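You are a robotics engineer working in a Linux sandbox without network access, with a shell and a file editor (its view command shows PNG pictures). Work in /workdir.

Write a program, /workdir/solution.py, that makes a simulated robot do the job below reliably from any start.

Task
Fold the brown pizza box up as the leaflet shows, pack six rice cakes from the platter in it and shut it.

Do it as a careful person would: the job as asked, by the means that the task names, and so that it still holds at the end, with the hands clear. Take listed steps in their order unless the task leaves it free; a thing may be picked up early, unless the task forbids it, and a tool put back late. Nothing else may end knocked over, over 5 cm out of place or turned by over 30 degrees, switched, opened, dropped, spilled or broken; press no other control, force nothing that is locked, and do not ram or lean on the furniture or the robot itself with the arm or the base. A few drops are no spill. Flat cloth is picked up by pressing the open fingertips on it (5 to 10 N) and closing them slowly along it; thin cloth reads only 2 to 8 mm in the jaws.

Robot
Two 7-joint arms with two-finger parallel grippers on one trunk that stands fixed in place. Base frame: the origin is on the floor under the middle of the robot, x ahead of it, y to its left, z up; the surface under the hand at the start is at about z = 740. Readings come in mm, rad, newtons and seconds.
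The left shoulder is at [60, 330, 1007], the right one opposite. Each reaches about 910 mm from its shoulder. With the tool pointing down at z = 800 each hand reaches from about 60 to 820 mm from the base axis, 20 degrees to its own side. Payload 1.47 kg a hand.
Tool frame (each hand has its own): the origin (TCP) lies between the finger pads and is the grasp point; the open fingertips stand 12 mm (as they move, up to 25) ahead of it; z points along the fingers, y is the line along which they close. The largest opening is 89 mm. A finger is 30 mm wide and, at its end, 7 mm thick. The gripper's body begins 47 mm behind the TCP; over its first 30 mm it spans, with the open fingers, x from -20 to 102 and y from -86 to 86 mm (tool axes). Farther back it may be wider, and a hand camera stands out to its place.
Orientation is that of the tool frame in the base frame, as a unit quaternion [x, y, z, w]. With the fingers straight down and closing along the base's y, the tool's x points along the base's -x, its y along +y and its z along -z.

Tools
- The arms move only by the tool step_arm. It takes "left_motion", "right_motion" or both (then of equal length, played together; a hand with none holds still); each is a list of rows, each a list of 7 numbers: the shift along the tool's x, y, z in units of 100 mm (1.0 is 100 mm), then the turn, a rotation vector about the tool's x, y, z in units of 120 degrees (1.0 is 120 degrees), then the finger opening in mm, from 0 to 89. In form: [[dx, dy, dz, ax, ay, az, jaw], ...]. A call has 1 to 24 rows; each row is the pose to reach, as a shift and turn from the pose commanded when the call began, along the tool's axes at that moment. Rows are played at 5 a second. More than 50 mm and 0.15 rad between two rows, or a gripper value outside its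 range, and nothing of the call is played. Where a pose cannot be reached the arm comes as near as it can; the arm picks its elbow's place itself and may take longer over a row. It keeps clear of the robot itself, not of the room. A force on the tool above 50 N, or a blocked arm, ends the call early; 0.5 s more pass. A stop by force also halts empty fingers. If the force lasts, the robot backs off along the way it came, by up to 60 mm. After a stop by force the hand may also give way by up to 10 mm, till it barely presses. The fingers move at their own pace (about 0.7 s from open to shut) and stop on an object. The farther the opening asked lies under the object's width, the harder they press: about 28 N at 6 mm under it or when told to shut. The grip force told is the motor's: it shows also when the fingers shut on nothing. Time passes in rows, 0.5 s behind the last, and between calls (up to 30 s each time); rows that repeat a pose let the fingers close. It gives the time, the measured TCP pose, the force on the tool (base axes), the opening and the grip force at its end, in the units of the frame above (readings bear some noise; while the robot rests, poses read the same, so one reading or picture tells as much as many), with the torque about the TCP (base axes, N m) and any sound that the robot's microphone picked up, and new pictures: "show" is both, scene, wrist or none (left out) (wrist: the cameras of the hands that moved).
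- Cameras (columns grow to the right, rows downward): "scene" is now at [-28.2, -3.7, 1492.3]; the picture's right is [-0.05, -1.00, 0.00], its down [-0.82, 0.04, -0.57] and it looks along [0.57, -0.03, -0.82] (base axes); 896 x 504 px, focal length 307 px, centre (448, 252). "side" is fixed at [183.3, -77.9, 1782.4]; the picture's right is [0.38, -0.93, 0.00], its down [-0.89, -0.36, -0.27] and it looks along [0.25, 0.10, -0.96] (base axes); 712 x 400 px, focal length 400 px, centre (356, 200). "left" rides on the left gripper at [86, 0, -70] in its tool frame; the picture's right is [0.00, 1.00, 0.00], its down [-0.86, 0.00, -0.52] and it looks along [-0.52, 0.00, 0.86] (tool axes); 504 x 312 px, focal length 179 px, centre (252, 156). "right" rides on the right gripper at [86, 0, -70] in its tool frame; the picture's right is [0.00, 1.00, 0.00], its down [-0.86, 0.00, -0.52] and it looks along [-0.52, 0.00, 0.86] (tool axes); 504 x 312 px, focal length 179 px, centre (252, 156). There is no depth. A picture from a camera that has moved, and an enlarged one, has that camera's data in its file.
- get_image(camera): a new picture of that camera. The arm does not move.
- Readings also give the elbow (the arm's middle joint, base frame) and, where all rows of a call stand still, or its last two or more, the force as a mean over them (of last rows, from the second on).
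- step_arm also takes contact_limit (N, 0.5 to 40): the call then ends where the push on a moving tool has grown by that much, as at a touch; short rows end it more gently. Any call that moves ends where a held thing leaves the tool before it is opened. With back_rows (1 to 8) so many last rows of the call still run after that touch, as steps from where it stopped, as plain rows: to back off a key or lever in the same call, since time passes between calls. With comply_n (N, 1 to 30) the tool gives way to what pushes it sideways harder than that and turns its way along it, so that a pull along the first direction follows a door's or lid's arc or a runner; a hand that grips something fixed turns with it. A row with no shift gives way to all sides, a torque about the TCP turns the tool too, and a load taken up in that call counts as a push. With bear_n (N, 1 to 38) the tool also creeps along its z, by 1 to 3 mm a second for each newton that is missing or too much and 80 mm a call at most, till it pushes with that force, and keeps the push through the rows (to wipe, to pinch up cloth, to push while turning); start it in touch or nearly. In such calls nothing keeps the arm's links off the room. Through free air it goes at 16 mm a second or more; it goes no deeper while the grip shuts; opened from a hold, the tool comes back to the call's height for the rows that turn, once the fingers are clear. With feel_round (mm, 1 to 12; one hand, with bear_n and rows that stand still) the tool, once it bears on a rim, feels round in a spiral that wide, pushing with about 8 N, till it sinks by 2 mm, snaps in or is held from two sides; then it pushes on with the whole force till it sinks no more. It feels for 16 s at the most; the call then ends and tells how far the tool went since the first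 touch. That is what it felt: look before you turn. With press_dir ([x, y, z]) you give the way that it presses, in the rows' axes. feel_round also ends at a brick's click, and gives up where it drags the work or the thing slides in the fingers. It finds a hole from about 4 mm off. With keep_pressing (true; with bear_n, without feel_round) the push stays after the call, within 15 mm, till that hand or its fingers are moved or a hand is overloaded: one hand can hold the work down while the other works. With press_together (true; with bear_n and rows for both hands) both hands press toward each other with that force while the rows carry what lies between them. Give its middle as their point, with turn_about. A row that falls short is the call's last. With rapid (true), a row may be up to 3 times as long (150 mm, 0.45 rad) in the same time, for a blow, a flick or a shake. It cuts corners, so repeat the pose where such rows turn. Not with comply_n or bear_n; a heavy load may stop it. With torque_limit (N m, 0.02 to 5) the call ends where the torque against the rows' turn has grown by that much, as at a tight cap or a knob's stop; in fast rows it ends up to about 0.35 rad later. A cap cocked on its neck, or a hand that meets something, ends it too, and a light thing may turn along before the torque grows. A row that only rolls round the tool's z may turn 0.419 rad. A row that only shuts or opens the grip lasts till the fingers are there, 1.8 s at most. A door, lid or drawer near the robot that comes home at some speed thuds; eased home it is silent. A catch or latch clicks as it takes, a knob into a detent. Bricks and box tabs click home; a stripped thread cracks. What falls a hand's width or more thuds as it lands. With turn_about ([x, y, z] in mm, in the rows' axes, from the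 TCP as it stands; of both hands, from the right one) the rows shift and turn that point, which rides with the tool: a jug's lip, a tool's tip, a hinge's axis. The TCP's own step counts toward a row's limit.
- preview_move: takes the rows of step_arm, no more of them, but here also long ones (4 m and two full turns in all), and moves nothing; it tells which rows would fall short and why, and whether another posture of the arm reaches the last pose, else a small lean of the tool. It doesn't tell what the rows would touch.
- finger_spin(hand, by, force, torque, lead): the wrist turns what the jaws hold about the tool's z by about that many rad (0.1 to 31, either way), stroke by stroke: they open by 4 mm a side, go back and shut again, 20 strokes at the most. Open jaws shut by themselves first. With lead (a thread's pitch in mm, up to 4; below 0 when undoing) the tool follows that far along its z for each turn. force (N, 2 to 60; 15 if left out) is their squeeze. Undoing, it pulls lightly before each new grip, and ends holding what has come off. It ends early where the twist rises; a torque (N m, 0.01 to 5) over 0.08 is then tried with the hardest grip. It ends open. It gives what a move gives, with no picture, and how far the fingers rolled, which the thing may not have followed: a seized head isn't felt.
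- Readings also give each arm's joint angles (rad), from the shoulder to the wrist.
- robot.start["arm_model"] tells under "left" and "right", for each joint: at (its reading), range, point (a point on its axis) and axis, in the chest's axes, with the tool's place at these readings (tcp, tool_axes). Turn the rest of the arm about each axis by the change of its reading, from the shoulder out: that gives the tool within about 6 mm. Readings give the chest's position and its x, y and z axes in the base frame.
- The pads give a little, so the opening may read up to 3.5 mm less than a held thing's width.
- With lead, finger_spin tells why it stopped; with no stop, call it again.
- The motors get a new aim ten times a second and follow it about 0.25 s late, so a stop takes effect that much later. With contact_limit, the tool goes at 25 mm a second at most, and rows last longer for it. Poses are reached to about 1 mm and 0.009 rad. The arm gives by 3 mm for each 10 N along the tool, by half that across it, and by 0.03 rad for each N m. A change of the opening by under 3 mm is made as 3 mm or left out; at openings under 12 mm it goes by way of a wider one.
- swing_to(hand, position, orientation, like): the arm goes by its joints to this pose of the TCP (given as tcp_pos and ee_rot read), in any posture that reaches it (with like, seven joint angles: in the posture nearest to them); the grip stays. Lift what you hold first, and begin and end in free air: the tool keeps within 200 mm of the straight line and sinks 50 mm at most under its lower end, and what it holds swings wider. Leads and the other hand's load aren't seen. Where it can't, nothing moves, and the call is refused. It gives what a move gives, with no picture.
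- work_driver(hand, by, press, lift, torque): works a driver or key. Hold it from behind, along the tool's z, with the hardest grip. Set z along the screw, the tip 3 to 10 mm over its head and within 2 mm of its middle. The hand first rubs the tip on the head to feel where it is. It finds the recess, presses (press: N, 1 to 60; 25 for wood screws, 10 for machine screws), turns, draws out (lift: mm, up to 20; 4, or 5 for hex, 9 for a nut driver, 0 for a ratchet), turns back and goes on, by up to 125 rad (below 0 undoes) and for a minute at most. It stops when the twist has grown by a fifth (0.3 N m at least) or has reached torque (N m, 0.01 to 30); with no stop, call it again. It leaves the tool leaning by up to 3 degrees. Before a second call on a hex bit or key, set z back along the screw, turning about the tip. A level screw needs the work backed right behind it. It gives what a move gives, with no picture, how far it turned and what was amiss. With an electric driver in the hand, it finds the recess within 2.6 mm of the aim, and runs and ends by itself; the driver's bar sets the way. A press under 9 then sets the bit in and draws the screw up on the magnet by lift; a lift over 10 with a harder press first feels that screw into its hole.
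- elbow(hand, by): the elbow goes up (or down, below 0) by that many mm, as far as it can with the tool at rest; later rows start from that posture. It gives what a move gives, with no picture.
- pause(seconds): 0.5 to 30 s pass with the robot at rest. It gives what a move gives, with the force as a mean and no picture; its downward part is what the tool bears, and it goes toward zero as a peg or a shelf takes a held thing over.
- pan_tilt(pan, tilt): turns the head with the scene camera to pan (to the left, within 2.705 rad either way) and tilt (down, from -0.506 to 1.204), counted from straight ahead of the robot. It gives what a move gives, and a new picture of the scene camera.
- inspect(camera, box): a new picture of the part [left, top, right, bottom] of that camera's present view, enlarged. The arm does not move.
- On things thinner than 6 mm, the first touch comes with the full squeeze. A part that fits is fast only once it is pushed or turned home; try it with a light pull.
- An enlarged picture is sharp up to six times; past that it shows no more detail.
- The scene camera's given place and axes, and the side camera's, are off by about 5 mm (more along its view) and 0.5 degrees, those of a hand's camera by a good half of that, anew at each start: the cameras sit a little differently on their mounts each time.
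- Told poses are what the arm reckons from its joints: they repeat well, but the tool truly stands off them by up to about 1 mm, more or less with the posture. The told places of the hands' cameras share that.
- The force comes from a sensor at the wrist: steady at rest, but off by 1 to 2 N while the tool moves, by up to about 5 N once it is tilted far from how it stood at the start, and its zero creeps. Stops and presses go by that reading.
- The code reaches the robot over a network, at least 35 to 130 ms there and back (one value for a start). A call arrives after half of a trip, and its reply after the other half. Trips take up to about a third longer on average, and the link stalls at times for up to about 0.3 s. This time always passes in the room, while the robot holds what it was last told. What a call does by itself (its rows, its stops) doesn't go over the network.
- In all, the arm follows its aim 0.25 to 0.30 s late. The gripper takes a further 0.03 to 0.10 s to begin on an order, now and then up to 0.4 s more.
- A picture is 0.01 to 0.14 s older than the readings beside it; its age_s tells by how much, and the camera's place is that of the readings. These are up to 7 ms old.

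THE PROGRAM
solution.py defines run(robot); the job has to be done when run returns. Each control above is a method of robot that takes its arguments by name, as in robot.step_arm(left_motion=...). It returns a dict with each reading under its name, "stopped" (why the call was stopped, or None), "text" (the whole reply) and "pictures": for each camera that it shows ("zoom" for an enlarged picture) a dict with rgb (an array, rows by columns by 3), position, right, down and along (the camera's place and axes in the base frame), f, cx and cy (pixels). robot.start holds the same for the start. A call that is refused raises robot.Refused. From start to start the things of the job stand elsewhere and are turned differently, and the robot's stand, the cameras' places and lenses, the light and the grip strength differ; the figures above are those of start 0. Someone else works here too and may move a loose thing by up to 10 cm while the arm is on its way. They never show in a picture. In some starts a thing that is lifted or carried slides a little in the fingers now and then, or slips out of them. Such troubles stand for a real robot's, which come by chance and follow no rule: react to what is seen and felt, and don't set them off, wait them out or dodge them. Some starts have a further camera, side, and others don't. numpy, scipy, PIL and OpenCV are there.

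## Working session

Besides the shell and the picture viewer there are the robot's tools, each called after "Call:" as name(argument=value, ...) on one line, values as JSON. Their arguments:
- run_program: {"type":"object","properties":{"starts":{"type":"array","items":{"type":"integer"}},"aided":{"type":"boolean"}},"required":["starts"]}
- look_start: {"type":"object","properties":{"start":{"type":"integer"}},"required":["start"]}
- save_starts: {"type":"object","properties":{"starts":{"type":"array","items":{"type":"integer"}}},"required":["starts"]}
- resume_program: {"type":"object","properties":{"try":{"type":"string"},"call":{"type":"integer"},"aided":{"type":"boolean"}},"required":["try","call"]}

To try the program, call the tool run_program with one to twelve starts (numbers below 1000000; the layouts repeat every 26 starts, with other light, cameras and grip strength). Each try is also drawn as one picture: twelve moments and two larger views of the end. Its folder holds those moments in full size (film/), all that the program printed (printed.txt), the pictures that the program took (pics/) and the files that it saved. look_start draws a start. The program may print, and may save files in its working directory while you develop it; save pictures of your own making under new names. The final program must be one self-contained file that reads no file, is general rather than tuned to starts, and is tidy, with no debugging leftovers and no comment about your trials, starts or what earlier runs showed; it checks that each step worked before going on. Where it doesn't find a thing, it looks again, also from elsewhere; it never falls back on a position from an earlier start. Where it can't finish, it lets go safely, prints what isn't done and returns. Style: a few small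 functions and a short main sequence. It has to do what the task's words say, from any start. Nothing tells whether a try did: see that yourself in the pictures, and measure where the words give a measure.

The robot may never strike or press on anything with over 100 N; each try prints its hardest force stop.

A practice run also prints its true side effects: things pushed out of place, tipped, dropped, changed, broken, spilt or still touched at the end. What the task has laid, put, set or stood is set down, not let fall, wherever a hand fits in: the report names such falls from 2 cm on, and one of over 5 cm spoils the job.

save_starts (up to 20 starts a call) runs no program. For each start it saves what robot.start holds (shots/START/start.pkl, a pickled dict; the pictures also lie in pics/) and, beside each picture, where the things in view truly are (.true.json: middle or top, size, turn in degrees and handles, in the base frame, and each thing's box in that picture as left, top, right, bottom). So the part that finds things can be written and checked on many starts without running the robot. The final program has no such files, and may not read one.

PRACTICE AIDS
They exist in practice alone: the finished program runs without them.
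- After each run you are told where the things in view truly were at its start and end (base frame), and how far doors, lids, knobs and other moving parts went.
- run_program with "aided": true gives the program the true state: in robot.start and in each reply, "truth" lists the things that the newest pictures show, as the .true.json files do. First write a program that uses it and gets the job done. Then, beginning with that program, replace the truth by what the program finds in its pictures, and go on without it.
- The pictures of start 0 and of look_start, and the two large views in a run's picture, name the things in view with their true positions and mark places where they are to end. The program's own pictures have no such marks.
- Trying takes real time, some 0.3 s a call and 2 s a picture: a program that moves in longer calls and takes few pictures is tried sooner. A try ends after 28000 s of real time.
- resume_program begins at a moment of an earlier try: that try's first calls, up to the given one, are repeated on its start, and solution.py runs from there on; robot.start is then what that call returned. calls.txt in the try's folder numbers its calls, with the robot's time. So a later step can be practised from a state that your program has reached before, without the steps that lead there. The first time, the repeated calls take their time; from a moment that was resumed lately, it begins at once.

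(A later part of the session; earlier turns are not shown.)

```bash
cd /workdir/dev && cat p3_rig.py && cat p1_model.py
```

```text
# ---------------------------------------------------------------- Moving the hands

Pose = namedtuple("Pose", "p R jaw")


def tool(camera, towards=0, lean=0):
    """Fingers down, the camera on the side `camera`, the hand leaning `towards` by `lean`."""
    return turn(matrix(Z, towards) @ Y, lean) * turn(Z, camera - 180) * turn(Y, 180)


def tip_at(point, R, jaw=0, x=0, y=0):
    """The pose that brings the spot (x, y) in the plane of the fingertips to a point."""
    length = np.interp(jaw, [0, 15, 30, 45, 60, 75, 89], [24.2, 24.9, 24.8, 23.4, 20.7, 17, 12.1])
    return Pose(point - R.apply([x, y, length]), R, jaw)


def touch(point, R, direction=-Z):
    """The pose in which the closed fingertips, coming along `direction`, just touch a point."""
    x, y, _ = np.tanh(8 * R.inv().apply(direction))
    return tip_at(point, R, 0, 15 * x, 7 * y)


def shifted(pose, by):
    return pose._replace(p=pose.p + by)


def opened(pose, jaw):
    return pose._replace(jaw=jaw)


def drawn_back(pose, by):
    return shifted(pose, -by * pose.R.apply(Z))


def raised_to(pose, height):
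    return shifted(pose, Z * max(0, TABLE + height - pose.p[2]))


def off_table(pose):
    lowest = min(pose.R.apply([x, y, 24.2])[2] for x in (-15, 15) for y in (-7, 7))
    return raised_to(pose, 1.2 - lowest)


def from_shoulder(hand, point):
    return point - vec(60, 330 * HANDS[hand], 1007)


def within_reach(hand, pose):
    """Leans the hand about its fingertips, as far as its wrist is too near to the shoulder."""
    along = pose.R.apply(Z)
    arm = from_shoulder(hand, pose.p - 247 * along)
    lean = turn(unit(np.cross(Z, arm)), np.degrees(max(0, 245 - norm(arm)) / 260))
    return Pose(pose.p + 24 * (along - lean.apply(along)), lean * pose.R, pose.jaw)


def filled_in(way, step):
    """A pose for each row along a way."""
    path = []
    for a, b in zip(way, way[1:]):
        spin = (a.R.inv() * b.R).as_rotvec()
        shares = np.linspace(0, 1, 2 + int(max(norm(b.p - a.p) / step, norm(spin) / 0.145) - 1e-6))[1:]
        path += [Pose(a.p + (b.p - a.p) * share, a.R * Rotation.from_rotvec(spin * share), b.jaw) for share in shares]
    return path


def row(start, pose):
    back = start.R.inv()
    return [*back.apply(pose.p - start.p) / 100, *(back * pose.R).as_rotvec() / np.radians(120), float(pose.jaw)]


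class Rig:
    """The robot, the poses last asked of its hands, and what it has found out about its cameras and the table."""

    def __init__(self, robot):
        self.robot, self.last = robot, robot.start
        self.aim = {hand: self.pose(hand) for hand in HANDS}
        self.holding, self.clicks = set(), 0
        self.tints, self.mounts = dict.fromkeys(CAMERAS, 0.5), dict.fromkeys(CAMERAS, np.zeros(6))
        self.edge, self.platter, self.packed = None, [], []

    def pose(self, hand):
        jaw = np.clip(self.last[hand + "_gripper_width"], 0, 89)
        return Pose(vec(*self.last[hand + "_tcp_pos"]), Rotation.from_quat(self.last[hand + "_ee_rot"]), jaw)

    def force(self, hand):
        return vec(*self.last[hand + "_wrist_force"])

    def grip(self, hand):
        return self.last[hand + "_grip_force"]

    def views(self, *cameras):
        pictures = {name: self.robot.get_image(camera=name)["pictures"][name] for name in cameras}
        return [View(name, pictures[name]).mount(self.mounts[name]).tune(self.tints[name]) for name in cameras]

    def wait(self, seconds):
        self.last = self.robot.pause(seconds=seconds)

    def go(self, hand, *way, step=45, **limit):
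        """Leads a hand through poses, by `step` mm a row at most. False tells that a contact_limit stopped it."""
        self.holding.discard(hand)
        return self.follow({hand: [within_reach(hand, pose) for pose in way]}, step, limit)

    def both(self, left, right, step=45, **limit):
        self.holding.clear()
        ways = {hand: [within_reach(hand, pose) for pose in way] for hand, way in zip(HANDS, (left, right))}
        return self.follow(ways, step, limit)

    def play(self, paths, limit):
        """Makes one call of equally long paths. A hand that was stopped or fell short goes on from where it is."""
        rows = {hand + "_motion": [row(self.aim[hand], pose) for pose in path] for hand, path in paths.items()}
        self.last = self.robot.step_arm(**rows, **limit)
        self.clicks += "click" in self.last["text"]
        for hand in HANDS:
            wanted = paths[hand][-1] if hand in paths else self.aim[hand]
            short = hand in paths and norm(self.pose(hand).p - wanted.p) > 4 + 0.8 * norm(self.force(hand))
            self.aim[hand] = opened(self.pose(hand), wanted.jaw) if short or self.last["stopped"] else wanted
        return self.last["stopped"]

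    def follow(self, ways, step, limit):
        """Plays ways in as many calls as they take. They go on if something slides out of the fingers."""
        paths = {hand: filled_in([self.aim[hand], *way], step) for hand, way in ways.items()}
        played = min(24, max(map(len, paths.values())))
        wanted = self.aim | {hand: path[-1] for hand, path in paths.items()}
        stopped = self.play({hand: (path + path[-1:] * played)[:played] for hand, path in paths.items()}, limit)
        if not stopped:
            rest = {hand: path[played:] for hand, path in paths.items() if path[played:]}
        elif "left the tool" in stopped:
            played = int(re.search(r"row (\d+)", stopped)[1])
            rest = {hand: paths.get(hand, [])[played:] or [wanted[hand]] for hand in HANDS}
        elif limit:
            return False
        else:
            raise Trouble(stopped)
        return not rest or self.follow(rest, step, limit)

    def swing(self, hand, pose):
        """Goes to a pose in the posture with the elbow up."""
        x, y, _ = from_shoulder(hand, pose.p)
        bearing = np.arctan2(y, x)
        camera = turn(Z, -np.degrees(bearing)).apply(pose.R.apply(X))
        like = vec(-HANDS[hand] * bearing, 0, 0, 1.7, 0, 1.4, np.arctan2(camera[1], camera[0]))
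        self.last = self.robot.swing_to(hand=hand, position=pose.p.tolist(), orientation=pose.R.as_quat().tolist(),
                                        like=like.tolist())
        self.aim[hand] = opened(pose, self.aim[hand].jaw)


def look(rig, box, **angles):
    """Updates the box from new pictures. The angles named are those just aimed at; they are measured."""
    def measure(guess):
        found, shares = fit(guess, views)
        return fit(fold_reached(found, views, box, angles), views) if angles else (found, shares)
    views = rig.views(*(camera for camera in CAMERAS if camera not in rig.holding))
    fits = [measure(box.but(**angles))]
    for guess in [box.but(**angles), box][:1 + bool(angles)]:
        if all(max(shares) < 0.55 for _, shares in fits):
            fits.append(measure(search(guess, views, 110)))
    found, shares = max(fits, key=lambda result: sum(result[1]))
    if max(shares) < 0.4:
        raise Trouble("the box is not to be seen")
    box.update({name: found[name] for name in ("x", "y", "yaw", *angles)})


def hover(rig, box, hand):
    """Takes a hand up to where its camera overlooks the box, and unwinds the arm if need be."""
    side = HANDS[hand]
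    v, lean = (340, 22) if hand == "left" and box.front_locked() else (130 * side, 8)
    above = Pose(box.at(15, v, 220), box.tool(0, 90 * side, lean), 0)
    rig.go(hand, raised_to(rig.aim[hand], 110), above)
    shoulder = np.abs(rig.last[hand + "_joint angles"][:2])
    if shoulder[0] > (2.5 if hand == "left" else 1.6) or shoulder[1] > 1.15:
        rig.go(hand, shifted(above, 60 * Z))
        with suppress(rig.robot.Refused):
            rig.swing(hand, rig.aim[hand])
        rig.go(hand, above)


def come_down(rig, hand, pose, height=85):
    """Goes across at a clear height and then down to a pose."""
    rig.go(hand, raised_to(rig.aim[hand], height), raised_to(pose, height), pose)


def bear(rig, hand, point, R, newtons):
    """Presses on a point from just above it, by degrees until the force is there, and stays so."""
    free = rig.force(hand)
    give = 0.45 * Z + 0.13 * unit(from_shoulder(hand, point) * [1, 1, 0])
    rig.go(hand, touch(point, R), touch(point - 0.6 * newtons * give, R), step=7)
    for _ in range(3):
        missing = newtons - (rig.force(hand) - free)[2]
        if missing > 2.5:
            rig.go(hand, shifted(rig.aim[hand], -min(16, missing) * give), step=6)
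    rig.holding.add(hand)


def press(rig, hand, point, R, newtons):
    come_down(rig, hand, touch(point + 8 * Z, R), 90)
    bear(rig, hand, point, R, newtons)


def release(rig, box):
    for hand in list(rig.holding):
        hover(rig, box, hand)


def hold(rig, box, hand, v, newtons=22):
    """Sees to it that this hand, leaning out of the other's way, presses the floor of the box down."""
    if hand not in rig.holding:
        release(rig, box)
        press(rig, hand, box.at(0, v, CARD / 2), box.tool(0, 90 * HANDS[hand], 37), newtons)
        look(rig, box)


def behind(box, name, u, v, R, depth, facing=0, inward=None):
    """The closed fingers at a panel's outer face, reaching `depth` past the spot (u, v) of its edge."""
    normal, along = box.way(0, 0, 1, name), R.apply(Z)
    if inward is not None and along @ normal >= 0:
        along = box.way(*inward, on=name)
    else:
        along = unit(along - max(0, along @ normal) * normal)
    return touch(box.at(u, v, -CARD / 2, name) + depth * along, R, unit(normal + facing))


def hook(rig, hand, pose, gap):
    """Slips the fingers under an edge that juts out, a small gap away from the pose in which they touch it."""
    come_down(rig, hand, drawn_back(shifted(pose, gap), 55), 95)
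    rig.go(hand, shifted(pose, gap), step=25)


def overbend(rig, box, hand, pose, first, top, seconds):
    """Pushes a panel from one angle to another, dwells there and lets it spring back gently."""
    rig.go(hand, *map(pose, span(first, top, 10)), step=20)
    rig.wait(seconds)
    back = [pose(angle) for angle in span(top, top / 2 - 15, 18)]
    rig.go(hand, *back, drawn_back(back[-1], 50))
    hover(rig, box, hand)


"""Folds the pizza box, packs six rice cakes in it and shuts it.

The box is modelled as a tree of hinged panels and fitted to its outline in the pictures. Its
own axes are u (away from the robot), v (towards the lid) and w (up), in mm; angles are in
degrees. One hand holds the card down while the other bends a panel past its angle, so that it
springs back to where it belongs. Every step is checked in new pictures and repeated if need be.
"""
import re
from collections import namedtuple
from contextlib import suppress

import cv2
import numpy as np
from numpy.linalg import norm
from scipy.ndimage import gaussian_filter1d, map_coordinates
from scipy.optimize import least_squares
from scipy.spatial.distance import cdist
from scipy.spatial.transform import Rotation

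X, Y, Z = np.eye(3)
HANDS = {"left": 1, "right": -1}
CAMERAS = (*HANDS, "scene")
TABLE = 740.0
CARD = 3.0
CAKE_TOP = TABLE + 31.5
CAKE_PLACES = [(u, v) for u in (-49, 0, 49) for v in (38, -32)]


class Trouble(Exception):
    """Something went otherwise than planned."""


def vec(*values):
    return np.array(values, float)


def unit(v):
    return v / norm(v, axis=-1, keepdims=True)


def turn(axis, degrees):
    return Rotation.from_rotvec(axis * np.radians(degrees))


def matrix(axis, degrees=1):
    return cv2.Rodrigues(axis * np.radians(degrees))[0]


def span(a, b, step=8):
    return np.linspace(a, b, int(np.ceil(abs(b - a) / step)) + 1)


def ramp(x, low, high, at_low, at_high):
    return np.interp(x, [low, high], [at_low, at_high])


def grid(xs, ys, z):
    return np.stack(np.meshgrid(xs, ys, z, indexing="ij"), -1)[:, :, 0]


# ---------------------------------------------------------------- The box

def mirrored(outline):
    return [(-u, v) for u, v in outline[::-1]]


def symmetric(*half):
    return [*half, *mirrored(half)]


SIDE = [(86.5, -88), (136.5, -88), (136.5, 88), (86.5, 88)]
FRONT_EAR = [(89.5, -147), (124, -147), (134, -127), (134, -88), (89.5, -88)]
BACK_EAR = [(89.5, 88), (134, 88), (134, 124), (124, 144), (89.5, 144)]
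WING = [(82, 147.5), (90.5, 149.7), (98.5, 155.5), (107.5, 165.7), (116, 179), (124, 192), (124, 289), (82, 305)]
Panel = namedtuple("Panel", "parent pivot axis outline")
PANELS = {
    "floor": Panel(None, 91.5 * Y, -X, symmetric((86.5, -91.5), (86.5, 91.5))),
    "near_wall": Panel("floor", -86.5 * X, Y, mirrored(SIDE)),
    "far_wall": Panel("floor", 86.5 * X, -Y, SIDE),
    "near_front_ear": Panel("near_wall", -88 * Y, -X, mirrored(FRONT_EAR)),
    "far_front_ear": Panel("far_wall", -88 * Y, -X, FRONT_EAR),
    "near_back_ear": Panel("near_wall", 88 * Y, X, mirrored(BACK_EAR)),
    "far_back_ear": Panel("far_wall", 88 * Y, X, BACK_EAR),
    "front_wall": Panel("floor", -91.5 * Y, -X, symmetric((87, -141.5), (87, -91.5))),
    "wall_top": Panel("front_wall", -141.5 * Y, -X, symmetric((83, -148.5), (83, -141.5))),
    "inner_wall": Panel("wall_top", -148.5 * Y, -X, symmetric((81, -195.5), (83, -148.5))),
    "back_wall": Panel(None, 91.5 * Y, X, symmetric((86.5, 91.5), (86.5, 141.5))),
    "lid": Panel("back_wall", 141.5 * Y, X, symmetric((82, 141.5), (82, 314))),
    "near_wing": Panel("lid", -82 * X, Y, mirrored(WING)),
    "far_wing": Panel("lid", 82 * X, -Y, WING),
    "flap": Panel("lid", 314 * Y, X, symmetric((77, 314), (65.5, 354))),
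}


class Box(dict):
    """x, y and yaw of the floor's middle, and the angle of each panel at its crease."""

    def __missing__(self, name):
        return 0.0

    def but(self, **changes):
        return Box(self, **changes)

    def frame(self, name=None):
        if name is None:
            return matrix(Z, self["yaw"]), vec(self["x"], self["y"], TABLE + CARD / 2)
        panel = PANELS[name]
        R, t = self.frame(panel.parent)
        bend = matrix(panel.axis, self[name])
        return R @ bend, t + R @ (panel.pivot - bend @ panel.pivot)

    def frames(self):
        return tuple(map(np.array, zip(*map(self.frame, PANELS))))

    def at(self, u, v, w=0, on=None):
        """Where a point of the flat blank is now, if it is carried by the panel `on`."""
        R, t = self.frame(on)
        return R @ vec(u, v, w) + t

    def way(self, u, v, w=0, on=None):
        return self.frame(on)[0] @ vec(u, v, w)

    def tool(self, camera, towards=0, lean=0):
        return tool(camera + self["yaw"], towards + self["yaw"], lean)

    def holds(self, cake):
        return np.abs((cake[:2] - self.at(0, 0)[:2]) @ self.frame()[0][:2, :2]).max() < 80

    def front_locked(self):
        return self["front_wall"] > 80
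```

```bash
cd /workdir/dev && for f in b1.py b3.py b4.py state210.py dbg2.py mk.sh; do echo "=== $f"; cat $f; done; ls ../runs | tail -20; cat ../runs/033_start210/log.txt | cut -c1-220 | tail -90
```

```text
=== b1.py

def bench_start(robot):
    global SPY
    SPY = Spy(robot); S = STATE; SPY.n = S['n']; robot.start.update(robot.pause(seconds=0.5)) if 'left_tcp_pos' not in robot.start else None
    rig, box = Rig(SPY), Box(S['box'])
    rig.aim = {h: opened(rig.pose(h), 0) for h in HANDS}
    rig.tints, rig.edge = S['tints'], S['edge']
    rig.mounts, rig.platter, rig.packed = {k: vec(*v) for k, v in S['mounts'].items()}, [vec(*c) for c in S['platter']], [tuple(p) for p in S['packed']]
    look(rig, box)
    return rig, box
def peek(rig, tag, *cams):
    SPY.seen = {}
    for c in cams or ('scene',): SPY.get_image(camera=c)
    log('   ', tag, '#', SPY.n, 'FL', rig.force('left'), 'FR', rig.force('right'), ' '.join(f'{short(k)}={SPY.seen[k]:.1f}' for k in 'x y yaw floor back_wall lid flap'.split() if k in SPY.seen))
=== b3.py
def spy_moves(rig):
    play = rig.play
    def f(paths, limit):
        r = play(paths, limit); peek(rig, ''.join(h[0] + str(len(p)) for h, p in paths.items()) + ' ' + str(r)[:20]); return r
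    rig.play = f
def run(robot):
    try:
        rig, box = bench_start(robot)
        spy_moves(rig)
        step = list(STEPS.values())[19]
        global at_flap
        new = at_flap
        at_flap = lambda box, v, height=53.5: new(box, v, {62: 60}.get(height, height))
        if not step(rig, box):
            at_flap = new
            log('RESULT', attempt(rig, box, step))
    except Exception: log(traceback.format_exc())
=== b4.py
def spy_moves(rig):
    play = rig.play
    def f(paths, limit):
        r = play(paths, limit); peek(rig, ''.join(h[0] + str(len(p)) for h, p in paths.items()) + ' ' + str(r)[:20]); return r
    rig.play = f
def run(robot):
    try:
        rig, box = bench_start(robot)
        swing_lid_over(rig, box)
        def pose(angle, v=216.5):
            bent = box.but(back_wall=90, lid=angle)
            return touch(bent.at(0, v, -CARD / 2, "lid"), box.tool(0, 90, 32), bent.way(0, 0, 1, "lid"))
        rig.go("left", pose(66, 290), pose(66, 250), step=12)
        def at(v, h, lean): return tip_at(box.at(0, v, h), box.tool(-90, -90, lean), 0, -15)
        A = [(-108, 88), (-97.5, 78), (-91, 70), (-83, 63.5), (-75, 59)]
        B = [(-110, 84), (-100, 70), (-90, 62), (-83, 60.5), (-75, 59)]
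        C = [(-110, 84), (-100, 70), (-90, 60), (-83, 57.5), (-75, 55)]
        for lid, lean, path in ((66, 12, A), (67, 4, A), (71, 12, B), (71, 12, C)):
            rig.go("left", pose(66), pose(lid), step=12)
            rig.go("right", at(*path[0], lean)); peek(rig, f'VARIANT {lid} {lean}')
            for p in path[1:]:
                rig.go("right", at(*p, lean), step=7); peek(rig, str(p))
            rig.go("right", *(at(*p, lean) for p in path[-2::-1]), at(-125, 88, lean), step=15)
        let_go(rig, box)
        look(rig, box, lid=92, back_wall=88)
        spy_moves(rig)
        log('RESULT', attempt(rig, box, list(STEPS.values())[19]))
    except Exception: log(traceback.format_exc())
=== state210.py
STATE = {'i': 19, 'n': 285, 'box': {'x': 549.7618051869234, 'y': -4.88483052242765, 'yaw': 0.7980237860214198, 'far_wall': 85.05874069472252, 'near_wall': 87.82726904806213, 'near_front_ear': 92.0, 'near_back_ear': 92.0, 'far_front_ear': 96.99828361128156, 'far_back_ear': 90.81849874548786, 'front_wall': 89.03931919330596, 'wall_top': 79.90799511091032, 'inner_wall': 91.283301044321, 'back_wall': 23, 'far_wing': 95.3066828438398, 'floor': 0, 'near_wing': 93.90180188975687, 'flap': 53.49241204694701}, 'aim': {'left': [[494.66472434759515, 333.94543409113254, 961.5], [0.9814743911496118, 0.017318972281654636, 0.0033664671860555552, 0.19077929556241557], 0.0], 'right': [[566.6280000402692, -134.53008754282317, 961.5], [0.9975386050518598, 0.0071250124192881676, -0.0004982294035387967, -0.06975469444185312], 0.0]}, 'holding': [], 'clicks': 1, 'tints': {'left': 0.4291877746582031, 'right': 0.4766443371772766, 'scene': 0.3521418273448944}, 'mounts': {'left': [3.7478638466389476, -0.39383538354663467, 0.46566333722336606, 0.08040867850352008, 0.2735382401789585, 0.384264322996847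], 'right': [-0.334241158298196, -0.2766788239690863, -4.812349242910189, 0.20109344125848158, -0.1716813122579998, 0.3439025853229027], 'scene': [-3.5752084583504327, 12.70278170772969, 3.7238671724115147, -0.6779935811147128, -0.05706889799399067, -0.16536797027023506]}, 'edge': 450.62044649404527, 'platter': [[576.195530523082, -168.722025039659, 1.9746612310409546], [726.195530523082, -168.722025039659, 2.065126657485962], [651.195530523082, -168.722025039659, -0.8794785141944885], [726.195530523082, -241.722025039659, 3.470122814178467], [576.195530523082, -243.722025039659, 1.6294009685516357], [651.195530523082, -242.722025039659, -2.520023822784424]], 'packed': [[-49, 38], [-49, -32], [0, 38], [0, -32], [49, 38], [49, -32]]}
=== dbg2.py


# ================================================================ development only
import builtins, json, traceback, time as _time
np.set_printoptions(precision=1, suppress=True, linewidth=200)
LOCAL = globals().get('LOCAL')
_log = None if LOCAL else open('log.txt', 'w')
def log(*a): builtins.print(*a, file=_log, flush=True)
def keep(name, **d):
    if not LOCAL:
        with open(name, 'a') as f: f.write(json.dumps(d, default=lambda o: o.tolist() if hasattr(o, 'tolist') else list(o)) + '\n')
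NAMES = {'left side': 'near_wall', 'right side': 'far_wall', 'left front ear': 'near_front_ear', 'right front ear': 'far_front_ear', 'left back ear': 'near_back_ear', 'right back ear': 'far_back_ear', 'front wall': 'front_wall', 'wall top': 'wall_top', 'inner wall': 'inner_wall', 'back wall': 'back_wall', 'lid': 'lid', 'lid flap': 'flap', 'left lid wing': 'near_wing', 'right lid wing': 'far_wing'}
def short(k): return ''.join(w[0] for w in k.split('_')).upper().replace('NW', 'N' + k[-4:]).replace('FW', 'F' + k[-4:] if k[1] == 'a' else 'FW') if '_' in k else k
def extra(r): return [l[:200] for l in r['text'].split('\n') if l and not l.startswith(('time_s', 'left_', 'right_', 'chest', 'head', 'left joints', 'right joints', 'stopped', 'stops so far'))] or ''
def truth(r):
    d = {}
    for t in r.get('truth') or []:
        if t['name'] == 'brown pizza box': d.update(x=t['centre'][0], y=t['centre'][1] - 91.5 * (1 - np.cos(np.radians(t['tilt']))), yaw=t['yaw'], floor=t['tilt'])
        elif t['name'].startswith('brown') and 'now' in t: d[NAMES[t['name'][16:]]] = t['now']
    return d
def fmt(d): return ' '.join(f'{short(k)}={v:.0f}' if k != 'yaw' else f'yaw={v:.1f}' for k, v in d.items() if abs(v) > 1.5 or k == 'yaw')
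class Spy:
    def __init__(s, robot): s.r, s.n, s.t, s.seen, s.shots, s.start, s.Refused, s.cakes = robot, 0, 0, {}, [], robot.start, robot.Refused, []
    def __getattr__(s, name):
        def call(**kw):
            s.n += 1
            try: r = getattr(s.r, name)(**kw)
            except s.Refused as e: log('   REFUSED', s.n, name, str(e)[:200]); raise
            s.t = r.get('time_s', s.t)
            if name == 'get_image':
                s.seen.update(truth(r)); s.shots.append(dict(cam=kw['camera'], call=s.n, position=[float(x) for x in r['pictures'][kw['camera']]['position']]))
                s.cakes = [t for t in r.get('truth') or [] if t['name'] == 'rice cake']
            elif r['stopped'] or extra(r) and name != 'swing_to': log(f'   #{s.n} t={s.t}', str(r['stopped'])[:110], extra(r))
            if name == 'step_arm':
                keep('moves.jsonl', n=s.n, t=s.t, rows={k[0]: len(v) for k, v in kw.items() if k.endswith('motion')}, stopped=r['stopped'], **{k: v for k, v in r.items() if k.startswith(('left_', 'right_'))})
            return r
        return call
SPY, _shares = None, []
def wrap(name):
    def deco(f):
        old = globals()[name]; globals()[name] = lambda *a, **k: f(old, *a, **k)
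    return deco
@wrap('fit')
def _(old, *a):
    r = old(*a); _shares.append(r[1]); return r
@wrap('look')
def _(old, rig, box, **angles):
    prior = dict(box); SPY.seen, SPY.shots = {}, []; _shares.clear(); t0 = _time.process_time()
    try: old(rig, box, **angles)
    finally:
        T = SPY.seen
        log(f'  look #{SPY.n} t={SPY.t} cpu={_time.process_time() - t0:.1f}', fmt({k: box[k] for k in ('x', 'y', 'yaw', *angles)}), 'sh', np.array2string(np.array(_shares[-1]), precision=2), 'SEARCHED' * (len(_shares) > 1 + bool(angles)),
            *(['| err', np.array([box[k] - T[k] for k in ('x', 'y', 'yaw')])] if 'x' in T else []), *(['| true', fmt({k: v for k, v in T.items() if k in angles or abs(v - box[k]) > 7 and k in PANELS})] if T else []))
        keep('looks.jsonl', n=SPY.n, t=SPY.t, prior=prior, angles=angles, found=dict(box), shots=SPY.shots, truth=T, tints=rig.tints, mounts=rig.mounts, shares=_shares[-1])
        k = next(iter(angles), None)
        if k in T and abs(T[k] - box[k]) > 9 and globals().get('OVERRIDE'):
            log('  OVERRIDE', k); box.update({k: T[k] for k in angles if k in T})
@wrap('find_cakes')
def _(old, views, *a):
    r = old(views, *a); T = [vec(*t['centre'][:2], t['yaw']) for t in SPY.cakes]
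    def err(c):
        t = min(T, key=lambda t: apart(t, c)); return f'({c[0]-t[0]:.1f},{c[1]-t[1]:.1f},{(c[2]-t[2]+45)%90-45:.0f})'
    log(f'    cakes #{SPY.n}', len(r), ' '.join(f'{c[0]:.0f},{c[1]:.0f}' + (err(c) if T else f',{c[2]:.0f}') for c in r)); return r
@wrap('grip_gently')
def _(old, rig):
    r = old(rig); log('    grip', r, rig.aim['right'].jaw, rig.pose('right').jaw, rig.grip('right')); return r
@wrap('set_down')
def _(old, rig, pose):
    g = rig.grip('right'); r = old(rig, pose); log('    set', r, g); return r
@wrap('bear')
def _(old, rig, hand, *a):
    f = rig.force(hand); old(rig, hand, *a); log('    bear', hand, rig.force(hand) - f)
@wrap('let_go')
def _(old, rig, box):
    log('  LET GO', traceback.format_exc(limit=-4)[-500:].replace('\n', ' ')); old(rig, box)
@wrap('bring')
def _(old, rig, box, shove, **place):
    log('    bring', fmt(place)); old(rig, box, shove, **place)
@wrap('tuck_flap')
def _(old, rig, box):
    go = rig.go
    def spy(hand, *way, **k):
        r = go(hand, *way, **k); log('    tuck', hand, rig.force('left'), rig.force('right')); return r
    rig.go = spy
    try: old(rig, box)
    finally: del rig.go
def _step(i, name, step):
    def f(rig, box):
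        log(f'== {i} {name} #{SPY.n} t={SPY.t}')
        state = dict(i=i, n=SPY.n, box=dict(box), aim={h: (a.p.tolist(), a.R.as_quat().tolist(), float(a.jaw)) for h, a in rig.aim.items()}, **{k: v for k, v in vars(rig).items() if k not in ('robot', 'last', 'aim', 'play', 'go')})
        keep('states.jsonl', **state)
        if LOCAL: SPY.r.keep(i, state)
        if i > globals().get('LAST', 99): raise SystemExit
        ok = step(rig, box)
        if i == 0: log('  ', fmt(box), 'edge', rig.edge, 'sh', np.array2string(np.array(_shares[-1]), precision=2), 'true', fmt(SPY.seen))
        if not ok: log('  FAILED CHECK', name)
        return ok
    return f
STEPS = {name: _step(i, name, step) for i, (name, step) in enumerate(STEPS.items())}
@wrap('run')
def _(old, robot):
    global SPY, STEPS, Rig, Box
    SPY = Spy(robot); S = globals().get('STATE')
    try:
        if S:
            SPY.n = S['n']; rig, box = Rig(SPY), Box(S['box'])
            rig.aim = {h: Pose(vec(*p), Rotation.from_quat(q), j) for h, (p, q, j) in S['aim'].items()}
            for k, v in S.items():
                if k in vars(rig) and k != 'aim': setattr(rig, k, v)
            rig.holding, rig.mounts, rig.platter, rig.packed = set(S['holding']), {k: vec(*v) for k, v in S['mounts'].items()}, [vec(*c) for c in S['platter']], [tuple(p) for p in S['packed']]
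            for name in list(STEPS)[S['i']:]:
                if not attempt(rig, box, STEPS[name]): let_go(rig, box); log('GAVE UP', name); break
        else: old(SPY)
    except SystemExit: pass
    except Exception: log(traceback.format_exc()); raise
    log('END', SPY.t, 'calls', SPY.n)
=== mk.sh
#!/bin/bash
cd /workdir/dev; cat p1_model.py <(echo) p2_see.py <(echo) p3_rig.py <(echo) p4_steps.py | cat -s > /dev/null; cat p1_model.py p2_see.py p3_rig.py p4_steps.py > final.py
if [ "$1" = dbg ]; then cat final.py dbg2.py > ../solution.py; elif [ "$1" = final ]; then cp final.py ../solution.py; fi; wc -l final.py
027_start154
027_start156
028_start209
028_start210
028_start211
028_start212
028_start214
028_start216
028_start218
028_start221
028_start222
028_start223
028_start226
028_start227
029_start210
029_start222
030_start210
031_start210
032_start210
033_start210
== 19 shut the lid #354 t=567.3
    r6 None # 356 FL [ 0.6 -0.4 -0.6] FR [0.2 0.7 1.4] x=547.0 y=4.0 yaw=0.0 floor=0.0
    r3 None # 358 FL [ 0.7 -0.3 -0.5] FR [-0.1  1.4  4.9] x=547.0 y=4.0 yaw=0.0 floor=0.0
    r2 None # 360 FL [ 0.7 -0.3 -0.6] FR [-1.   1.9 12.7] x=547.0 y=4.0 yaw=0.0 floor=0.0
    r1 None # 362 FL [ 0.8 -0.2 -0.5] FR [ 0.2  4.  15.8] x=547.0 y=4.0 yaw=0.0 floor=0.0
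    r1 None # 364 FL [ 0.7 -0.3 -0.6] FR [-0.7  3.4 18.1] x=547.0 y=4.0 yaw=0.0 floor=0.0
    bear right [-0.9  2.7 16.7]
    l6 None # 366 FL [ 1.  -0.7 -0.9] FR [-0.5  3.5 18.1] x=547.0 y=4.0 yaw=0.0 floor=0.0 lid=44.7 flap=59.8
    l3 None # 368 FL [ 1.2 -0.4 -1. ] FR [-0.3  4.  17.9] x=547.0 y=4.0 yaw=0.0 floor=0.0 lid=44.7 flap=59.8
    l6 None # 370 FL [ 1.  -0.1 -0.7] FR [-0.8  3.6 18.1] x=547.0 y=4.0 yaw=0.0 floor=0.0 lid=54.7 flap=59.8
    r16 None # 372 FL [ 0.9 -0.3 -0.9] FR [0.4 0.  0.7] x=545.0 y=0.0 yaw=-1.0 floor=0.0 lid=54.7 flap=59.8
    l13 None # 374 FL [1.4 0.6 3.2] FR [0.3 0.3 0.7] x=549.0 y=-63.0 yaw=2.0 floor=0.0 BW=81.6 lid=59.2 flap=59.8
    l5 None # 376 FL [ 1.  -0.2 -0.6] FR [0.3 0.1 0.9] x=549.0 y=-63.0 yaw=2.0 floor=0.0 BW=77.6 lid=57.9 flap=59.7
    tuck left [ 1.  -0.2 -0.6] [0.3 0.1 0.9]
  look #378 t=591.6 cpu=3.2 x=549 y=-59 yaw=2.3 sh [0.44 0.58] SEARCHED | err [0.3 3.7 0.3] | true lid=58 BW=78
    l5 None # 380 FL [-5.8 22.4 28.2] FR [  4.  -13.7  -1.3] x=553.0 y=-75.0 yaw=-1.0 floor=0.0 BW=90.6 lid=49.8 flap=73.4
    tuck left [-5.8 22.4 28.2] [  4.  -13.7  -1.3]
    r14 None # 382 FL [-0.2  4.5 11. ] FR [ 1.1 -3.5  0.8] x=553.0 y=-76.0 yaw=2.0 floor=0.0 BW=90.5 lid=58.8 flap=107.2
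    tuck right [-0.2  4.5 11. ] [ 1.1 -3.5  0.8]
   #383 t=602.3 stopped in row 6 (left hand): the force on the tool changed by as much as was asked; the commanded pose now li 
    l8r8 stopped in row 6 (le # 384 FL [-0.4  2.6  3.1] FR [ 0.9 -2.2 -0.4] x=554.0 y=-79.0 yaw=1.0 floor=0.0 BW=90.0 lid=59.0 flap=104.4
    l2 None # 386 FL [3.3 1.6 3.5] FR [ 0.4 -1.5 -0.5] x=554.0 y=-79.0 yaw=1.0 floor=0.0 BW=83.6 lid=65.7 flap=96.4
    tuck left [3.3 1.6 3.5] [ 0.4 -1.5 -0.5]
    r12 None # 388 FL [ 0.9 -0.1 -0.3] FR [0.2 0.2 0.3] x=553.0 y=-80.0 yaw=1.0 floor=0.0 BW=84.0 lid=67.4 flap=-0.0
    tuck right [ 0.9 -0.1 -0.3] [0.2 0.2 0.3]
  LET GO e "solution.py", line 1062, in shut     tuck_flap(rig, box)     ~~~~~~~~~^^^^^^^^^^   File "solution.py", line 1186, in <lambda>     old = globals()[name]; globals()[name] = lambda *a, **k: f(old, *a, **k)      
    l3 None # 390 FL [ 0.8 -0.4 -1.1] FR [0.4 0.1 0.6] x=553.0 y=-80.0 yaw=1.0 floor=0.0 BW=66.9 lid=55.2 flap=0.1
    l8 None # 392 FL [ 0.6 -0.4 -0.7] FR [0.2 0.2 0.4] x=553.0 y=-80.0 yaw=1.0 floor=0.0 flap=0.1
    r3 None # 394 FL [ 0.6 -0.4 -0.7] FR [0.4 0.4 0.3] x=553.0 y=-80.0 yaw=1.0 floor=0.0 lid=44.1 flap=0.1
    r3 None # 396 FL [ 0.6 -0.3 -0.5] FR [0.  0.  0.5] x=553.0 y=-80.0 yaw=1.0 floor=0.0 flap=0.1
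  look #399 t=612.8 cpu=4.6 x=553 y=-79 yaw=1.3 lid=42 BW=50 sh [0.71 0.95 0.96]  | err [0.3 0.9 0.3] | true 
  FAILED CHECK shut the lid
== 19 shut the lid #399 t=612.8
    r6 None # 401 FL [ 0.6 -0.2 -0.7] FR [0.2 0.4 1.1] x=553.0 y=-80.0 yaw=1.0 floor=0.0
    r3 None # 403 FL [ 0.7 -0.3 -0.7] FR [-0.2  0.5  4.7] x=553.0 y=-80.0 yaw=1.0 floor=0.0
    r2 None # 405 FL [ 0.6 -0.2 -0.7] FR [-2.1  0.9 14.3] x=553.0 y=-80.0 yaw=1.0 floor=0.0
    r1 None # 407 FL [ 0.6 -0.3 -0.6] FR [-0.9  2.  16.2] x=553.0 y=-80.0 yaw=1.0 floor=0.0
    r1 None # 409 FL [ 0.6 -0.2 -0.6] FR [-1.8  1.8 18.1] x=553.0 y=-80.0 yaw=1.0 floor=0.0
    bear right [-2.   1.4 17. ]
    l6 None # 411 FL [ 0.8 -0.2 -1.1] FR [-1.7  2.  18.6] x=553.0 y=-80.0 yaw=1.0 floor=0.0 lid=44.1 flap=0.1
    l3 None # 413 FL [ 0.7 -0.3 -1.1] FR [-2.   2.  18.9] x=553.0 y=-80.0 yaw=1.0 floor=0.0 lid=44.1 flap=0.1
    l6 None # 415 FL [ 1.   0.3 -1.1] FR [-1.7  2.3 18.8] x=553.0 y=-80.0 yaw=1.0 floor=0.0 lid=54.6 flap=0.2
    r16 None # 417 FL [ 0.6 -0.3 -0.8] FR [0.7 0.1 0.3] x=553.0 y=-80.0 yaw=1.0 floor=0.0 lid=55.1 flap=0.2
    l13 None # 419 FL [ 0.8  0.  -0.4] FR [0.1 0.2 0.8] x=561.0 y=-133.0 yaw=3.0 floor=0.0 BW=83.0 lid=63.8 flap=0.6
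    l5 None # 421 FL [ 0.8 -0.1 -0.5] FR [0.2 0.3 0.9] x=561.0 y=-133.0 yaw=3.0 floor=0.0 BW=81.8 lid=60.3 flap=0.6
    tuck left [ 0.8 -0.1 -0.5] [0.2 0.3 0.9]
  look #423 t=638.0 cpu=3.4 x=562 y=-129 yaw=3.5 sh [0.44 0.5 ] SEARCHED | err [1.  3.8 0.5] | true WT=92 BW=82
    l4 None # 425 FL [-1.1  2.7  2.9] FR [ 0.4 -1.1 -0.2] x=561.0 y=-133.0 yaw=3.0 floor=0.0 BW=90.5 lid=68.9 flap=-38.3
    tuck left [-1.1  2.7  2.9] [ 0.4 -1.1 -0.2]
    r13 None # 427 FL [ 1.3  0.3 -0.1] FR [ 0.3 -1.9  1.4] x=559.0 y=-115.0 yaw=4.0 floor=0.0 BW=86.1 lid=78.9 flap=-28.9
    tuck right [ 1.3  0.3 -0.1] [ 0.3 -1.9  1.4]
    l8r8 None # 429 FL [0.6 0.3 2. ] FR [ 0.6 -0.8  0.4] x=559.0 y=-115.0 yaw=4.0 floor=0.0 BW=88.6 lid=88.1 flap=-35.9
    r2 None # 431 FL [ 0.8 -0.1 -0.4] FR [-0.1  0.7  0.3] x=559.0 y=-115.0 yaw=4.0 floor=0.0 BW=88.4 lid=89.5 flap=-6.3
    tuck right [ 0.8 -0.1 -0.4] [-0.1  0.7  0.3]
    r2 None # 433 FL [ 0.7 -0.7 -0.1] FR [0.  0.4 0.4] x=559.0 y=-115.0 yaw=4.0 floor=0.0 BW=88.5 lid=88.8 flap=-6.0
    l7r7 None # 435 FL [ 0.9 -0.3 -1. ] FR [-6.3  1.  15. ] x=560.0 y=-115.0 yaw=4.0 floor=0.0 BW=87.6 lid=91.4 flap=1.1
    r4 None # 438 FL [ 0.8 -0.4 -0.9] FR [0.1 0.2 0.5] x=560.0 y=-115.0 yaw=4.0 floor=0.0 BW=86.7 lid=84.1 flap=1.1
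    l9 None # 440 FL [ 0.8 -0.3 -0.5] FR [0.1 0.  0.3] x=560.0 y=-115.0 yaw=4.0 floor=0.0 lid=84.1 flap=1.1
    r12 None # 442 FL [ 0.6 -0.2 -1. ] FR [0.2 0.7 0.2] x=560.0 y=-115.0 yaw=4.0 floor=0.0 lid=54.3 flap=1.1
  look #446 t=666.7 cpu=4.1 x=559 y=-114 yaw=3.5 lid=53 BW=52 sh [0.53 0.99 0.94]  | err [-0.6  0.8 -0.5] | true WT=92 lid=54
  FAILED CHECK shut the lid
== 19 shut the lid #446 t=666.7
    r6 None # 448 FL [ 0.7 -0.2 -0.6] FR [-0.1  0.9  1.3] x=560.0 y=-115.0 yaw=4.0 floor=0.0
    r3 None # 450 FL [ 0.7 -0.1 -0.6] FR [1.1 1.4 3.4] x=560.0 y=-115.0 yaw=4.0 floor=0.0
    r2 None # 452 FL [ 0.6 -0.1 -0.7] FR [-1.   1.5 14.7] x=560.0 y=-115.0 yaw=4.0 floor=0.0
    r1 None # 454 FL [ 0.6 -0.1 -0.6] FR [-0.1  1.9 16.9] x=560.0 y=-115.0 yaw=4.0 floor=0.0
    bear right [ 0.   1.  15.6]
    l6 None # 456 FL [ 0.9 -0.3 -1.2] FR [-0.5  1.9 17.5] x=560.0 y=-115.0 yaw=4.0 floor=0.0 lid=54.3 flap=1.1
    l3 None # 458 FL [ 0.8 -0.1 -0.9] FR [-0.3  2.1 17.2] x=560.0 y=-115.0 yaw=4.0 floor=0.0 lid=54.3 flap=1.1
    l4 None # 460 FL [ 0.7 -0.3 -0.8] FR [-0.1  1.8 17. ] x=560.0 y=-115.0 yaw=4.0 floor=0.0 lid=60.5 flap=1.1
    r16 None # 462 FL [ 0.8 -0.4 -0.8] FR [0.  0.3 0.4] x=559.0 y=-116.0 yaw=3.0 floor=0.0 lid=61.1 flap=1.1
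    l13 None # 464 FL [0.7 2.  4. ] FR [0.3 0.1 0.3] x=572.0 y=-235.0 yaw=7.0 floor=0.0 BW=61.8 lid=61.1 flap=-3.3
    l5 None # 466 FL [ 0.8 -0.5 -0.9] FR [0.3 0.3 0.4] x=572.0 y=-235.0 yaw=7.0 floor=0.0 BW=53.2 lid=56.8
    tuck left [ 0.8 -0.5 -0.9] [0.3 0.3 0.4]
  look #468 t=690.1 cpu=3.1 x=558 y=-127 yaw=7.4 sh [0.38 0.19] SEARCHED | err [-13.5 107.5   0.4] | true lid=57 WT=92 BW=53
    l3 None # 470 FL [ 0.4 -0.2 -1. ] FR [0.1 0.4 0.4] x=572.0 y=-235.0 yaw=7.0 floor=0.0 BW=53.2 lid=56.8
    tuck left [ 0.4 -0.2 -1. ] [0.1 0.4 0.4]
    r11 None # 472 FL [ 0.5 -0.3 -1.1] FR [-0.1  0.2  0.5] x=572.0 y=-235.0 yaw=7.0 floor=0.0 BW=53.2 lid=56.8
    tuck right [ 0.5 -0.3 -1.1] [-0.1  0.2  0.5]
    l8r8 None # 474 FL [ 0.6  0.3 -0.1] FR [0.1 0.4 0.5] x=572.0 y=-235.0 yaw=7.0 floor=0.0 BW=54.5 lid=57.8
    r2 None # 476 FL [ 0.9 -0.1 -0.9] FR [0.3 0.4 0.6] x=572.0 y=-235.0 yaw=7.0 floor=0.0 BW=54.5 lid=57.7
    tuck right [ 0.9 -0.1 -0.9] [0.3 0.4 0.6]
    r2 None # 478 FL [0.3 2.2 0.7] FR [ 0.3 -0.4  0.4] x=574.0 y=-240.0 yaw=8.0 floor=0.0 BW=53.4 lid=46.1
    l7r7 None # 480 FL [ 0.9 -0.3 -1. ] FR [-0.1  0.3  0.3] x=574.0 y=-240.0 yaw=8.0 floor=0.0 BW=50.6 lid=46.1
    r4 None # 483 FL [ 0.9 -0.2 -1. ] FR [-0.1  0.   0.2] x=574.0 y=-240.0 yaw=8.0 floor=0.0 BW=50.6 lid=46.1
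    l9 None # 485 FL [ 0.2 -0.5 -0.6] FR [-0.1 -0.1  0.3] x=574.0 y=-240.0 yaw=8.0 floor=0.0 BW=50.6 lid=46.1
    r12 None # 487 FL [ 0.4  0.2 -0.8] FR [-0.2  0.6  0.2] x=574.0 y=-240.0 yaw=8.0 floor=0.0 lid=46.1 flap=-5.4
  look #491 t=718.0 cpu=10.9 x=574 y=-240 yaw=7.8 lid=46 BW=51 sh [0.69 0.96 0.95] SEARCHED | err [-0.5  0.5 -0.2] | true flap=-5 lid=46 WT=92
  FAILED CHECK shut the lid
RESULT False
```

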